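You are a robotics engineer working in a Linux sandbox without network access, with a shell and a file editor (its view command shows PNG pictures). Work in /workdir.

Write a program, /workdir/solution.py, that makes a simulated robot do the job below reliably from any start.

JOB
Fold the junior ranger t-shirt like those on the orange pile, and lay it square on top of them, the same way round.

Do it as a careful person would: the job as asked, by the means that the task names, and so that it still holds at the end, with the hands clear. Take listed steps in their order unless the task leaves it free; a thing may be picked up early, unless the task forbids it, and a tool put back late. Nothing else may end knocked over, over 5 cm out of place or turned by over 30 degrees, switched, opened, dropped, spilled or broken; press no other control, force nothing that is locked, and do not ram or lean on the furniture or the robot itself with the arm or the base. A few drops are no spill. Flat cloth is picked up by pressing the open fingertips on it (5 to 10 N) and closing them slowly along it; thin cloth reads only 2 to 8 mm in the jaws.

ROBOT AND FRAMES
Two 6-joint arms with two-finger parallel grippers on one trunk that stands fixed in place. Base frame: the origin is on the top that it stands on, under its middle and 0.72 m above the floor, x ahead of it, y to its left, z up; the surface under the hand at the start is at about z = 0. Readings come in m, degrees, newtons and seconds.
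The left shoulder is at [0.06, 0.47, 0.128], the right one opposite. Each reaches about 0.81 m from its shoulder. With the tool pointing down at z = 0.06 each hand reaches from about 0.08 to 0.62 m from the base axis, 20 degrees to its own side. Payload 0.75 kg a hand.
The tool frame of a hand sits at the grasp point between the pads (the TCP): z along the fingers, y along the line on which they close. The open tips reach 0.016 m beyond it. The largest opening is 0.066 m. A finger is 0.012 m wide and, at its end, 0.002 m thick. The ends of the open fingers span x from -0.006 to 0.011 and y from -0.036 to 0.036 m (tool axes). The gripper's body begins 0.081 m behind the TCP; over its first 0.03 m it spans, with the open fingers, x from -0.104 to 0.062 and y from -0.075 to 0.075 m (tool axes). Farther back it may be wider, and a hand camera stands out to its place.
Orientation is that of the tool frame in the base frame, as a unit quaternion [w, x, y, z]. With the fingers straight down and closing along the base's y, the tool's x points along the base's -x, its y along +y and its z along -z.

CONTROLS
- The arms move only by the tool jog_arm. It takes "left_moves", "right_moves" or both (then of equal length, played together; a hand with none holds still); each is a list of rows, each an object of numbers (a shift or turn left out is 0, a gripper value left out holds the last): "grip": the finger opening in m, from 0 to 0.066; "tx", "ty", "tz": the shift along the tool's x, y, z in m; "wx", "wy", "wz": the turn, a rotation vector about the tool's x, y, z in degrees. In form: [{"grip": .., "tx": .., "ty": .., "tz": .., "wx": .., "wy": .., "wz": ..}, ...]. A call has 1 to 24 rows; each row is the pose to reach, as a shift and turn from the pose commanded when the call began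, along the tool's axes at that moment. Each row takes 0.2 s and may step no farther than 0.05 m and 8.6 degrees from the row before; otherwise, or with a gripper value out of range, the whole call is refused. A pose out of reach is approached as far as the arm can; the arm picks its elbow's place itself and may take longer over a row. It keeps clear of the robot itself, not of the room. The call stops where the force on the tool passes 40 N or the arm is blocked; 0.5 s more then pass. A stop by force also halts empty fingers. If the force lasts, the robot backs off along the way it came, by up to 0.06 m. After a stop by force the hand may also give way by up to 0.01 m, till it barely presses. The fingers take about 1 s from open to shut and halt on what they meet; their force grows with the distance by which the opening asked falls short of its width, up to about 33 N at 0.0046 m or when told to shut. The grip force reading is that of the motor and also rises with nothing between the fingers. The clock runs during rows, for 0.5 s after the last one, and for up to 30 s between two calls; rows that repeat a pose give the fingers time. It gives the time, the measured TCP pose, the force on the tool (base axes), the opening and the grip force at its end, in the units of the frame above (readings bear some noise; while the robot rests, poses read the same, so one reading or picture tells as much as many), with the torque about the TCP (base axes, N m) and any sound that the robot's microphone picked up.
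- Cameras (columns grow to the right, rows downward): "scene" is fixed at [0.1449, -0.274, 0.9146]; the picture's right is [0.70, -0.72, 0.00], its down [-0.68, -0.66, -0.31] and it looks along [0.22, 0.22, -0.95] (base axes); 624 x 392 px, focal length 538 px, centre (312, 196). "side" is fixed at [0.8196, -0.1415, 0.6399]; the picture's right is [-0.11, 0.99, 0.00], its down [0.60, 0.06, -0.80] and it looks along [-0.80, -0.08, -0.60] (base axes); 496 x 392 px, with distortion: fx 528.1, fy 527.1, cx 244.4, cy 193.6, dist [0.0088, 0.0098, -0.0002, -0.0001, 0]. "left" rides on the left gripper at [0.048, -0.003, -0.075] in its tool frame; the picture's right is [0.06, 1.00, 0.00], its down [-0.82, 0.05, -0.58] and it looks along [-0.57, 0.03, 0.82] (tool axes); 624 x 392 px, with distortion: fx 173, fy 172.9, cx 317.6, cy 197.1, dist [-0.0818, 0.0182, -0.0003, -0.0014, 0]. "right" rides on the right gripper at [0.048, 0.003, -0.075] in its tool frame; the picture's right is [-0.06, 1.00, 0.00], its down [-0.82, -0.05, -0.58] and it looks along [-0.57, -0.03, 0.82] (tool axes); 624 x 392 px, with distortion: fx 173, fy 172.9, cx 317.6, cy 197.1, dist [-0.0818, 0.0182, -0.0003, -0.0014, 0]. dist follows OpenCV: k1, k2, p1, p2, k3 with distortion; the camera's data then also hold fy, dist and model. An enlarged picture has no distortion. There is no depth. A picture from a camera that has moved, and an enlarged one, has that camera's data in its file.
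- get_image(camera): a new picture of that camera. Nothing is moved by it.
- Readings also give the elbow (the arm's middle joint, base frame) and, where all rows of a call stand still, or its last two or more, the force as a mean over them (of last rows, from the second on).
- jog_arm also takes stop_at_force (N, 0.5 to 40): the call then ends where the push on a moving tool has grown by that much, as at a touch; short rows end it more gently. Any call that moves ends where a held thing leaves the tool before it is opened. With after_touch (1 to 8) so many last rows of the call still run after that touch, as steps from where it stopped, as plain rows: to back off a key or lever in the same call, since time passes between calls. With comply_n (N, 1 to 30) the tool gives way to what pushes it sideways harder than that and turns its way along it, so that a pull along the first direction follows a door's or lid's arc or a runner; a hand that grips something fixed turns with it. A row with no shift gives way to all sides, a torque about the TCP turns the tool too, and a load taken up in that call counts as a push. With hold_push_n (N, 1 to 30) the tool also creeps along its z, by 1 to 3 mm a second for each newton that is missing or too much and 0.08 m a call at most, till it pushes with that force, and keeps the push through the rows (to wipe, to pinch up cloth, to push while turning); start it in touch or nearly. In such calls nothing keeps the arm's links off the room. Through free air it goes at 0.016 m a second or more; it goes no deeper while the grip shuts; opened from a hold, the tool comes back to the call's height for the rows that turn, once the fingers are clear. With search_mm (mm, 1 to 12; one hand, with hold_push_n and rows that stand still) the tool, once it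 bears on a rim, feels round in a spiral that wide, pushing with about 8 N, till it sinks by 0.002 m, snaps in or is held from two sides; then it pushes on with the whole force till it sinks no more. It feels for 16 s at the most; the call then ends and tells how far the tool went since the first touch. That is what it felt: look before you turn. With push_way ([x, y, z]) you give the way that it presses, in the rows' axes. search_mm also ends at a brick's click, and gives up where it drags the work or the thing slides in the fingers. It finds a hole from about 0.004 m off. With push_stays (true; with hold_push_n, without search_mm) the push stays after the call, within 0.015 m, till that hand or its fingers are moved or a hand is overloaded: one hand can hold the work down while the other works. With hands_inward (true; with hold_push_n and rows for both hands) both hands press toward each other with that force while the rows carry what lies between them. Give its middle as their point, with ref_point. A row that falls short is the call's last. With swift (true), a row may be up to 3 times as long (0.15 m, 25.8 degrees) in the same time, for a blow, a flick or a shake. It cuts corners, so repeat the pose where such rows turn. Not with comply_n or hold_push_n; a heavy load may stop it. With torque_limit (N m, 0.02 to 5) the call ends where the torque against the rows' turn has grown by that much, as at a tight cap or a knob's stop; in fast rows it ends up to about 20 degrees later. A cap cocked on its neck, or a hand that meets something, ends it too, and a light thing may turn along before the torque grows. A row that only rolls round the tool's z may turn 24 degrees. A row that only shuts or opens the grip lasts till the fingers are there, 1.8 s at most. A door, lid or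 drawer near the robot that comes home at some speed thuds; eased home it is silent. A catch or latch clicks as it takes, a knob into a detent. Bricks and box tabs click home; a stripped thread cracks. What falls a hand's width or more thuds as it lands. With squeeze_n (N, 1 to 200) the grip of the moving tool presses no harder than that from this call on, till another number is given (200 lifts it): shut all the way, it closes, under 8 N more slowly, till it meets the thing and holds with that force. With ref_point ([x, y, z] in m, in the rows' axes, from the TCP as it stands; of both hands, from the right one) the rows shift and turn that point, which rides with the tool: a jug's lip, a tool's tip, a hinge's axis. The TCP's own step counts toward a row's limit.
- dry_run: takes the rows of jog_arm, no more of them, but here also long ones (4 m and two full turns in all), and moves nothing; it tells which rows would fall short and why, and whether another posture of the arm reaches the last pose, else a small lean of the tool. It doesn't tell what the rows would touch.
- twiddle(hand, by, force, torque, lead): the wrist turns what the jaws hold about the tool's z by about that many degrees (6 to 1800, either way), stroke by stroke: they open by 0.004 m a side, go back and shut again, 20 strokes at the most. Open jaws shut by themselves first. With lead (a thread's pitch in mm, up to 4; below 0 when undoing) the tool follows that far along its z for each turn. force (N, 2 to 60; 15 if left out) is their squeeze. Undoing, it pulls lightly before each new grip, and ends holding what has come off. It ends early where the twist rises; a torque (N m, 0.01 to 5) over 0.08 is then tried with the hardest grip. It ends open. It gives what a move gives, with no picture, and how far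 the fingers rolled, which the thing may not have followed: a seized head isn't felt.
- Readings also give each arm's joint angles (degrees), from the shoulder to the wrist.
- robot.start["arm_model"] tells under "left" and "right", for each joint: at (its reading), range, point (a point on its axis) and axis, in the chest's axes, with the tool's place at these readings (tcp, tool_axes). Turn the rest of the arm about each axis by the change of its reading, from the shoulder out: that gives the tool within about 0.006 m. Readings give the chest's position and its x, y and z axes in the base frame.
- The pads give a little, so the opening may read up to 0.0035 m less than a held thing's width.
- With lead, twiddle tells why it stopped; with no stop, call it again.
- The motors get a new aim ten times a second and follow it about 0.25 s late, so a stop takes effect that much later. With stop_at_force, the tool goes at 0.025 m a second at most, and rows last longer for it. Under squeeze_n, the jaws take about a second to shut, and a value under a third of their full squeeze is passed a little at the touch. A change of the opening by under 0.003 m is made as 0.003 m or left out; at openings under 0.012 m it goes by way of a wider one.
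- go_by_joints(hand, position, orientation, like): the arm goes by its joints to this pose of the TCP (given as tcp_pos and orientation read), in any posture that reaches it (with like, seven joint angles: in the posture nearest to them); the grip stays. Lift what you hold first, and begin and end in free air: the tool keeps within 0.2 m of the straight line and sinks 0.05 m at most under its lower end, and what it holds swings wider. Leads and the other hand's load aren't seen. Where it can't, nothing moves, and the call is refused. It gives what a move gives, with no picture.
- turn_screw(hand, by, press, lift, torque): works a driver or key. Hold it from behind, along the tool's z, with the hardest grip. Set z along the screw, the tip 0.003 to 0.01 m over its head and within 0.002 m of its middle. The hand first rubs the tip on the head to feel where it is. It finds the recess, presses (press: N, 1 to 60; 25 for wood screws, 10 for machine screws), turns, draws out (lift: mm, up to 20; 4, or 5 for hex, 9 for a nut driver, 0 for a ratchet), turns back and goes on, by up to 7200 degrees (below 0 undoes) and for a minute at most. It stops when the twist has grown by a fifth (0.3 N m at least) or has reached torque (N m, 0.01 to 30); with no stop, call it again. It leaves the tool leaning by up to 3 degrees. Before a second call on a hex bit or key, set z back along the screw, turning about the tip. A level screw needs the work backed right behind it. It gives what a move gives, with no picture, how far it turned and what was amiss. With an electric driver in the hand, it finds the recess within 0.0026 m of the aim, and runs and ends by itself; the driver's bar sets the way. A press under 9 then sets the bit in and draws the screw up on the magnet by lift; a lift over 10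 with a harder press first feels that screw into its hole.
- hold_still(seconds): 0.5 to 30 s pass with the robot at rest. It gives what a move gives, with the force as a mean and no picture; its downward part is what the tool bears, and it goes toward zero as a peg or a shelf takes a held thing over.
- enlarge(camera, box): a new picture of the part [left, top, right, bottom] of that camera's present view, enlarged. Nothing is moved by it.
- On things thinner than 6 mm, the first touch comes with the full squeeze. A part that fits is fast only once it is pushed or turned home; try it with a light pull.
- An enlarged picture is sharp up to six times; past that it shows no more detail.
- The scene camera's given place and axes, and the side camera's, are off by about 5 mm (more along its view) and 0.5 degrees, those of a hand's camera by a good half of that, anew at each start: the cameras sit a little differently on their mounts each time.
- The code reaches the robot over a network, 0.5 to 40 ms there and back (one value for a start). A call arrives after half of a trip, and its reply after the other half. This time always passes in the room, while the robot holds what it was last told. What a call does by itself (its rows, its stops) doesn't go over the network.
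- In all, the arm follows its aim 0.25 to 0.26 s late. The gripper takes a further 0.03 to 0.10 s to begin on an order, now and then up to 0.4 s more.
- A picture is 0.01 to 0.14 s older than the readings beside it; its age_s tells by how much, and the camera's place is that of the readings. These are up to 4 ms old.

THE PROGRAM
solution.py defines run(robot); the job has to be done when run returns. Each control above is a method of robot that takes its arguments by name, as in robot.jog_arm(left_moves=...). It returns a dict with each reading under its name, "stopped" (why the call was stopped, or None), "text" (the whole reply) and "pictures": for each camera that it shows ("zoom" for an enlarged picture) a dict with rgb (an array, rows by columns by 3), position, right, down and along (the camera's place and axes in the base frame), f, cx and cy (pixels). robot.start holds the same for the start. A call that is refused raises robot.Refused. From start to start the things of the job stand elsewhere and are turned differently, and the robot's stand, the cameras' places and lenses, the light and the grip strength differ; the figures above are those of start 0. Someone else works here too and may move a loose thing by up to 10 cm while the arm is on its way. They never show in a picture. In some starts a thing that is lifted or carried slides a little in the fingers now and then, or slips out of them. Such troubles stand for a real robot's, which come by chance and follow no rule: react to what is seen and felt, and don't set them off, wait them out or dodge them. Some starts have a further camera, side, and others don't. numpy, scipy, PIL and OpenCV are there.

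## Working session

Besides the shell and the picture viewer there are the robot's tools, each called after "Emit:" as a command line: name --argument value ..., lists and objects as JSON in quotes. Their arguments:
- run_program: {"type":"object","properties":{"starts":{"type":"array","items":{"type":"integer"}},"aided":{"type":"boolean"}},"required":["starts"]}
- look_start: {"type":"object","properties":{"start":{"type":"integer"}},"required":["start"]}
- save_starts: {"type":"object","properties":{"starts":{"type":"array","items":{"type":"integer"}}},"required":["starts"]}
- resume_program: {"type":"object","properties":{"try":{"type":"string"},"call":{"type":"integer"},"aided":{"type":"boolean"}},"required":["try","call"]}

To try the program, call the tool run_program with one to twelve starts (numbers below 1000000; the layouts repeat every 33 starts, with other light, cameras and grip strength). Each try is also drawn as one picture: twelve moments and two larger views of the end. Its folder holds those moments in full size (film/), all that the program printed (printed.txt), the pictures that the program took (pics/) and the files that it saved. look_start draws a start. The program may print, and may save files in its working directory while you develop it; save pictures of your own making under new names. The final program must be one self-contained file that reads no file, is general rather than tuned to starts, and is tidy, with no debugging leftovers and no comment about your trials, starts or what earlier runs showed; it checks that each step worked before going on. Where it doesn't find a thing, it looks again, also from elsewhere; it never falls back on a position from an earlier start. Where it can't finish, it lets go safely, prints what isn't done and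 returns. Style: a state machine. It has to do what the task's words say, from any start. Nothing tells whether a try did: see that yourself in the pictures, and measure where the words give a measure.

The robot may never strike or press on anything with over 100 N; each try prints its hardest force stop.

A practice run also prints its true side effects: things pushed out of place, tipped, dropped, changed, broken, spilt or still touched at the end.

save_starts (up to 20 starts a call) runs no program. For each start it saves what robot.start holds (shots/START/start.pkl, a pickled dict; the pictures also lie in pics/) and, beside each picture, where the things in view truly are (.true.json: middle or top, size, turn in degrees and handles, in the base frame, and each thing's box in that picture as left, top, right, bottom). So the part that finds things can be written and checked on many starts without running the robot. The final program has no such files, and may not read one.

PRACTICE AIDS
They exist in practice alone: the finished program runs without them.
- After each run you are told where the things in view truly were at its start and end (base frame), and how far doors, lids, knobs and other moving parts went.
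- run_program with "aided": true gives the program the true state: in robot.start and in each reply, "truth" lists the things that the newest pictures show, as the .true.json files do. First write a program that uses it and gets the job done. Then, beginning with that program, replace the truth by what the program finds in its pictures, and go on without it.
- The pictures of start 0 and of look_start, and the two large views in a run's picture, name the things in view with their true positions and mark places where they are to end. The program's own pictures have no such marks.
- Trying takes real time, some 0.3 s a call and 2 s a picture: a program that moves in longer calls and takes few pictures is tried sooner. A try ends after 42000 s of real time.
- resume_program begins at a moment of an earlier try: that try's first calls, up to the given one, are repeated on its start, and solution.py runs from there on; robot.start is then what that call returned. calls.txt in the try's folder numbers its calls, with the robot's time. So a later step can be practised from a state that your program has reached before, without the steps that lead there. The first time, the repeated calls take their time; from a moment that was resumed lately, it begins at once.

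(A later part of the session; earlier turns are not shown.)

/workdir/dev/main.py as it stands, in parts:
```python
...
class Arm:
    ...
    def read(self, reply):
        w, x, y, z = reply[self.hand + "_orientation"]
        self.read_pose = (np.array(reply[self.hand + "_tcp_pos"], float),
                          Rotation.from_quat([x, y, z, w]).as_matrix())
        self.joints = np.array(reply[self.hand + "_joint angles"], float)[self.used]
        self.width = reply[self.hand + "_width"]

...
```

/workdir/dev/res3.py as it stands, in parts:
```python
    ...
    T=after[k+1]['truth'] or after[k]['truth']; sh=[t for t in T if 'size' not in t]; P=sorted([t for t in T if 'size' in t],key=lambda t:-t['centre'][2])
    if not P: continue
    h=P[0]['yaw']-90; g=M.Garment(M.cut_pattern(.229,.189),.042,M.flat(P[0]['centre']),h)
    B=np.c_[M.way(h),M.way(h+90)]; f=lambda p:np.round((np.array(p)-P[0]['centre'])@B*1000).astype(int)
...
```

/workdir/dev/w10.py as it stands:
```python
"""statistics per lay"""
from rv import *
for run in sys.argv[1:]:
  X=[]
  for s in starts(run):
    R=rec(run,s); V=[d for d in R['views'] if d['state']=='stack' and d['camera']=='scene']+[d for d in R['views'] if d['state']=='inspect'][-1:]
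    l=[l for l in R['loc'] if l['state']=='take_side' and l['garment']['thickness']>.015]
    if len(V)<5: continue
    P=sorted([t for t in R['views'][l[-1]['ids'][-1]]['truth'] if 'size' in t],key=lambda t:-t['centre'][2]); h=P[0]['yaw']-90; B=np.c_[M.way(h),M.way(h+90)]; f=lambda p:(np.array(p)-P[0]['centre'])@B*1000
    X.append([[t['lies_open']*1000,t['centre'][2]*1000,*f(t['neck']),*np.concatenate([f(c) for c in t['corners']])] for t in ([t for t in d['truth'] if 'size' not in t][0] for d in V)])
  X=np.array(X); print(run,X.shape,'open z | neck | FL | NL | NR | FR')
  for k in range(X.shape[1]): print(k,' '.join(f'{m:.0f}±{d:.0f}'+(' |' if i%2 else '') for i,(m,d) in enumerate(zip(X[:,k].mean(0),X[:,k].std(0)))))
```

Emit:
run_program --starts '[34,46,43,53,56,57,58,59,60,61,62,63]' --aided true

```text
start 34: the program ran to its end; ended at 191 s after 116 calls; force stops 0; side effects: ranger pile was pushed out of place; picture: runs/019_start34/film.png
truly, at the start (base frame, m): orange t-shirt middle [0.264, -0.101, 0.002], its own corners (two of the hem, then the upper outer ends) [[0.525, -0.216, 0.002], [0.456, 0.11, 0.002], [0.099, 0.122, 0.003], [0.204, -0.372, 0.003]], the middle of its top edge [0.066, -0.143, 0.002], 100% lying open; folded orange t-shirt middle [0.283, 0.332, 0.031], turned 112.0 degrees; folded orange t-shirt middle [0.286, 0.329, 0.01], turned 110.0 degrees
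truly, at the end (base frame, m): orange t-shirt middle [0.257, 0.12, 0.053], its own corners (two of the hem, then the upper outer ends) [[0.16, 0.074, 0.043], [0.155, 0.12, 0.043], [0.253, 0.074, 0.042], [0.226, 0.163, 0.051]], the middle of its top edge [0.15, 0.086, 0.057], 28% lying open; folded orange t-shirt middle [0.253, 0.111, 0.031], turned 105.0 degrees; folded orange t-shirt middle [0.255, 0.111, 0.01], turned 103.0 degrees

start 46: the program ran to its end; ended at 205 s after 125 calls; force stops 0; side effects: ranger pile was pushed out of place; picture: runs/019_start46/film.png
truly, at the start (base frame, m): orange t-shirt middle [0.264, -0.101, 0.002], its own corners (two of the hem, then the upper outer ends) [[0.525, -0.216, 0.002], [0.456, 0.11, 0.002], [0.099, 0.122, 0.003], [0.204, -0.372, 0.003]], the middle of its top edge [0.066, -0.143, 0.002], 100% lying open; folded orange t-shirt middle [0.358, 0.368, 0.031], turned 93.0 degrees; folded orange t-shirt middle [0.358, 0.363, 0.01], turned 90.0 degrees
truly, at the end (base frame, m): orange t-shirt middle [0.259, 0.119, 0.054], its own corners (two of the hem, then the upper outer ends) [[0.177, 0.084, 0.043], [0.154, 0.122, 0.043], [0.237, 0.063, 0.043], [0.212, 0.144, 0.051]], the middle of its top edge [0.152, 0.09, 0.047], 28% lying open; folded orange t-shirt middle [0.255, 0.112, 0.01], turned 101.0 degrees

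start 43: the program ran to its end; ended at 183 s after 115 calls; force stops 0; side effects: ranger pile was pushed out of place; picture: runs/019_start43/film.png
truly, at the start (base frame, m): orange t-shirt middle [0.264, -0.101, 0.002], its own corners (two of the hem, then the upper outer ends) [[0.525, -0.216, 0.002], [0.456, 0.11, 0.002], [0.099, 0.122, 0.003], [0.204, -0.372, 0.003]], the middle of its top edge [0.066, -0.143, 0.002], 100% lying open; folded orange t-shirt middle [0.271, 0.313, 0.031], turned 111.0 degrees; folded orange t-shirt middle [0.273, 0.308, 0.01], turned 108.0 degrees
truly, at the end (base frame, m): orange t-shirt middle [0.255, 0.117, 0.053], its own corners (two of the hem, then the upper outer ends) [[0.173, 0.084, 0.043], [0.16, 0.12, 0.043], [0.226, 0.059, 0.043], [0.227, 0.161, 0.052]], the middle of its top edge [0.144, 0.088, 0.043], 28% lying open; folded orange t-shirt middle [0.25, 0.11, 0.031], turned 103.0 degrees; folded orange t-shirt middle [0.253, 0.109, 0.01], turned 102.0 degrees

start 53: the program ran to its end; ended at 190 s after 121 calls; force stops 0; side effects: ranger pile was pushed out of place; picture: runs/019_start53/film.png
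truly, at the start (base frame, m): orange t-shirt middle [0.264, -0.101, 0.002], its own corners (two of the hem, then the upper outer ends) [[0.525, -0.216, 0.002], [0.456, 0.11, 0.002], [0.099, 0.122, 0.003], [0.204, -0.372, 0.003]], the middle of its top edge [0.066, -0.143, 0.002], 100% lying open; folded orange t-shirt middle [0.306, 0.282, 0.031], turned 105.0 degrees; folded orange t-shirt middle [0.307, 0.273, 0.01], turned 103.0 degrees
truly, at the end (base frame, m): orange t-shirt middle [0.257, 0.119, 0.056], its own corners (two of the hem, then the upper outer ends) [[0.164, 0.074, 0.043], [0.18, 0.106, 0.043], [0.245, 0.064, 0.043], [0.22, 0.16, 0.055]], the middle of its top edge [0.148, 0.082, 0.051], 27% lying open; folded orange t-shirt middle [0.251, 0.113, 0.031], turned 103.0 degrees; folded orange t-shirt middle [0.251, 0.111, 0.01], turned 102.0 degrees

start 56: the program ran to its end; ended at 190 s after 115 calls; force stops 0; side effects: ranger pile was pushed out of place; picture: runs/019_start56/film.png
truly, at the start (base frame, m): orange t-shirt middle [0.264, -0.101, 0.002], its own corners (two of the hem, then the upper outer ends) [[0.525, -0.216, 0.002], [0.456, 0.11, 0.002], [0.099, 0.122, 0.003], [0.204, -0.372, 0.003]], the middle of its top edge [0.066, -0.143, 0.002], 100% lying open; folded orange t-shirt middle [0.291, 0.358, 0.031], turned 81.0 degrees; folded orange t-shirt middle [0.292, 0.36, 0.01], turned 79.0 degrees
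truly, at the end (base frame, m): orange t-shirt middle [0.264, 0.121, 0.053], its own corners (two of the hem, then the upper outer ends) [[0.175, 0.079, 0.043], [0.158, 0.133, 0.043], [0.251, 0.074, 0.043], [0.23, 0.16, 0.051]], the middle of its top edge [0.155, 0.089, 0.046], 29% lying open

start 57: the program ran to its end; ended at 190 s after 117 calls; force stops 0; side effects: ranger pile was pushed out of place; picture: runs/019_start57/film.png
truly, at the start (base frame, m): orange t-shirt middle [0.264, -0.101, 0.002], its own corners (two of the hem, then the upper outer ends) [[0.525, -0.216, 0.002], [0.456, 0.11, 0.002], [0.099, 0.122, 0.003], [0.204, -0.372, 0.003]], the middle of its top edge [0.066, -0.143, 0.002], 100% lying open; folded orange t-shirt middle [0.36, 0.348, 0.031], turned 68.0 degrees; folded orange t-shirt middle [0.362, 0.339, 0.01], turned 65.0 degrees
truly, at the end (base frame, m): orange t-shirt middle [0.271, 0.124, 0.054], its own corners (two of the hem, then the upper outer ends) [[0.199, 0.101, 0.046], [0.182, 0.117, 0.045], [0.238, 0.058, 0.043], [0.236, 0.165, 0.051]], the middle of its top edge [0.16, 0.086, 0.042], 29% lying open; folded orange t-shirt middle [0.269, 0.122, 0.031], turned 104.0 degrees; folded orange t-shirt middle [0.265, 0.12, 0.01], turned 104.0 degrees

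start 58: the program ran to its end; ended at 189 s after 115 calls; force stops 0; side effects: ranger pile was pushed out of place; picture: runs/019_start58/film.png
truly, at the start (base frame, m): orange t-shirt middle [0.264, -0.101, 0.002], its own corners (two of the hem, then the upper outer ends) [[0.525, -0.216, 0.002], [0.456, 0.11, 0.002], [0.099, 0.122, 0.003], [0.204, -0.372, 0.003]], the middle of its top edge [0.066, -0.143, 0.002], 100% lying open; folded orange t-shirt middle [0.309, 0.281, 0.031], turned 101.0 degrees; folded orange t-shirt middle [0.309, 0.272, 0.01], turned 98.0 degrees
truly, at the end (base frame, m): orange t-shirt middle [0.276, 0.12, 0.053], its own corners (two of the hem, then the upper outer ends) [[0.196, 0.054, 0.043], [0.18, 0.105, 0.043], [0.256, 0.062, 0.043], [0.236, 0.156, 0.051]], the middle of its top edge [0.17, 0.086, 0.044], 28% lying open; folded orange t-shirt middle [0.274, 0.121, 0.031], turned 106.0 degrees; folded orange t-shirt middle [0.276, 0.122, 0.01], turned 104.0 degrees

start 59: the program ran to its end; ended at 197 s after 122 calls; force stops 0; side effects: ranger pile was pushed out of place; picture: runs/019_start59/film.png
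truly, at the start (base frame, m): orange t-shirt middle [0.264, -0.101, 0.002], its own corners (two of the hem, then the upper outer ends) [[0.525, -0.216, 0.002], [0.456, 0.11, 0.002], [0.099, 0.122, 0.003], [0.204, -0.372, 0.003]], the middle of its top edge [0.066, -0.143, 0.002], 100% lying open; folded orange t-shirt middle [0.31, 0.275, 0.031], turned 112.0 degrees; folded orange t-shirt middle [0.313, 0.272, 0.01], turned 110.0 degrees
truly, at the end (base frame, m): orange t-shirt middle [0.257, 0.123, 0.053], its own corners (two of the hem, then the upper outer ends) [[0.167, 0.081, 0.043], [0.162, 0.11, 0.043], [0.245, 0.061, 0.043], [0.219, 0.156, 0.052]], the middle of its top edge [0.147, 0.097, 0.048], 28% lying open; folded orange t-shirt middle [0.253, 0.115, 0.031], turned 101.0 degrees; folded orange t-shirt middle [0.252, 0.112, 0.01], turned 101.0 degrees

start 60: the program ran to its end; ended at 188 s after 116 calls; force stops 0; side effects: ranger pile was pushed out of place; picture: runs/019_start60/film.png
truly, at the start (base frame, m): orange t-shirt middle [0.264, -0.101, 0.002], its own corners (two of the hem, then the upper outer ends) [[0.525, -0.216, 0.002], [0.456, 0.11, 0.002], [0.099, 0.122, 0.003], [0.204, -0.372, 0.003]], the middle of its top edge [0.066, -0.143, 0.002], 100% lying open; folded orange t-shirt middle [0.297, 0.356, 0.031], turned 84.0 degrees; folded orange t-shirt middle [0.299, 0.357, 0.01], turned 82.0 degrees
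truly, at the end (base frame, m): orange t-shirt middle [0.264, 0.111, 0.054], its own corners (two of the hem, then the upper outer ends) [[0.184, 0.075, 0.043], [0.178, 0.112, 0.045], [0.232, 0.051, 0.043], [0.24, 0.155, 0.054]], the middle of its top edge [0.155, 0.073, 0.041], 28% lying open; folded orange t-shirt middle [0.263, 0.109, 0.031], turned 104.0 degrees; folded orange t-shirt middle [0.261, 0.107, 0.01], turned 103.0 degrees

start 61: the program ran to its end; ended at 190 s after 120 calls; force stops 0; side effects: ranger pile was pushed out of place; picture: runs/019_start61/film.png
truly, at the start (base frame, m): orange t-shirt middle [0.264, -0.101, 0.002], its own corners (two of the hem, then the upper outer ends) [[0.525, -0.216, 0.002], [0.456, 0.11, 0.002], [0.099, 0.122, 0.003], [0.204, -0.372, 0.003]], the middle of its top edge [0.066, -0.143, 0.002], 100% lying open; folded orange t-shirt middle [0.24, 0.3, 0.031], turned 78.0 degrees; folded orange t-shirt middle [0.241, 0.3, 0.01], turned 76.0 degrees
truly, at the end (base frame, m): orange t-shirt middle [0.269, 0.12, 0.055], its own corners (two of the hem, then the upper outer ends) [[0.194, 0.072, 0.043], [0.199, 0.096, 0.044], [0.252, 0.047, 0.043], [0.224, 0.152, 0.051]], the middle of its top edge [0.15, 0.096, 0.042], 28% lying open; folded orange t-shirt middle [0.264, 0.114, 0.031], turned 104.0 degrees; folded orange t-shirt middle [0.256, 0.111, 0.01], turned 103.0 degrees

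start 62: the program ran to its end; ended at 205 s after 124 calls; force stops 0; side effects: ranger pile was pushed out of place; picture: runs/019_start62/film.png
truly, at the start (base frame, m): orange t-shirt middle [0.264, -0.101, 0.002], its own corners (two of the hem, then the upper outer ends) [[0.525, -0.216, 0.002], [0.456, 0.11, 0.002], [0.099, 0.122, 0.003], [0.204, -0.372, 0.003]], the middle of its top edge [0.066, -0.143, 0.002], 100% lying open; folded orange t-shirt middle [0.383, 0.362, 0.031], turned 91.0 degrees; folded orange t-shirt middle [0.385, 0.359, 0.01], turned 88.0 degrees
truly, at the end (base frame, m): orange t-shirt middle [0.261, 0.112, 0.054], its own corners (two of the hem, then the upper outer ends) [[0.162, 0.064, 0.043], [0.178, 0.103, 0.043], [0.251, 0.062, 0.043], [0.228, 0.15, 0.051]], the middle of its top edge [0.15, 0.084, 0.048], 28% lying open; folded orange t-shirt middle [0.258, 0.108, 0.031], turned 101.0 degrees; folded orange t-shirt middle [0.257, 0.105, 0.01], turned 102.0 degrees

start 63: the program ran to its end; ended at 193 s after 120 calls; force stops 0; side effects: ranger pile was pushed out of place; picture: runs/019_start63/film.png
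truly, at the start (base frame, m): orange t-shirt middle [0.264, -0.101, 0.002], its own corners (two of the hem, then the upper outer ends) [[0.525, -0.216, 0.002], [0.456, 0.11, 0.002], [0.099, 0.122, 0.003], [0.204, -0.372, 0.003]], the middle of its top edge [0.066, -0.143, 0.002], 100% lying open; folded orange t-shirt middle [0.251, 0.279, 0.031], turned 64.0 degrees; folded orange t-shirt middle [0.252, 0.271, 0.01], turned 61.0 degrees
truly, at the end (base frame, m): orange t-shirt middle [0.269, 0.121, 0.054], its own corners (two of the hem, then the upper outer ends) [[0.179, 0.057, 0.043], [0.174, 0.108, 0.043], [0.263, 0.064, 0.043], [0.234, 0.157, 0.051]], the middle of its top edge [0.158, 0.089, 0.049], 28% lying open; folded orange t-shirt middle [0.263, 0.119, 0.031], turned 104.0 degrees; folded orange t-shirt middle [0.255, 0.116, 0.01], turned 104.0 degrees
```

```bash
cd /workdir/dev && python3 w10.py 019; sed -i "s/    if not P: continue\n//" res3.py; python3 - <<'E'
s=open('/workdir/dev/res3.py').read()
s=s.replace("    if not P: continue\n","    P=[t for t in P if t['centre'][2]>.025] or next((q for q in ([t for t in d['truth'] or [] if 'size' in t and t['centre'][2]>.025] for d in R['views'][:R['views'].index(after[k])][::-1]) if q),None)\n    if not P: continue\n") if 0 else s.replace("    if not P: continue\n","    n=[i for i,d in enumerate(R['views']) if d is after[k]][0]\n    P=[t for t in P if t['centre'][2]>.025] or next((q for q in ([t for t in d['truth'] or [] if 'size' in t and t['centre'][2]>.025] for d in R['views'][:n][::-1]) if q),None)\n    if not P: continue\n")
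open('/workdir/dev/res3.py','w').write(s)
E
python3 res3.py 019 >/dev/null
```

```text
019 (12, 5, 12) open z | neck | FL | NL | NR | FR
0 259±6 57±1 | -110±3 -4±5 | 95±8 92±5 | -109±5 84±5 | -99±8 -74±8 | 102±2 -73±4 |
1 259±5 56±1 | -109±3 -3±5 | 99±6 88±4 | -106±5 90±3 | -101±9 -72±12 | 101±2 -73±4 |
2 258±4 56±1 | -109±3 -2±6 | 100±7 84±5 | -105±6 94±5 | -103±11 -69±13 | 101±2 -72±4 |
3 259±5 56±1 | -110±3 -4±5 | 98±6 90±4 | -108±6 89±5 | -104±11 -70±12 | 101±2 -72±5 |
4 281±5 54±1 | -110±3 -3±6 | 97±6 92±4 | -108±6 90±5 | -96±6 -93±5 | 102±4 -81±7 |
```

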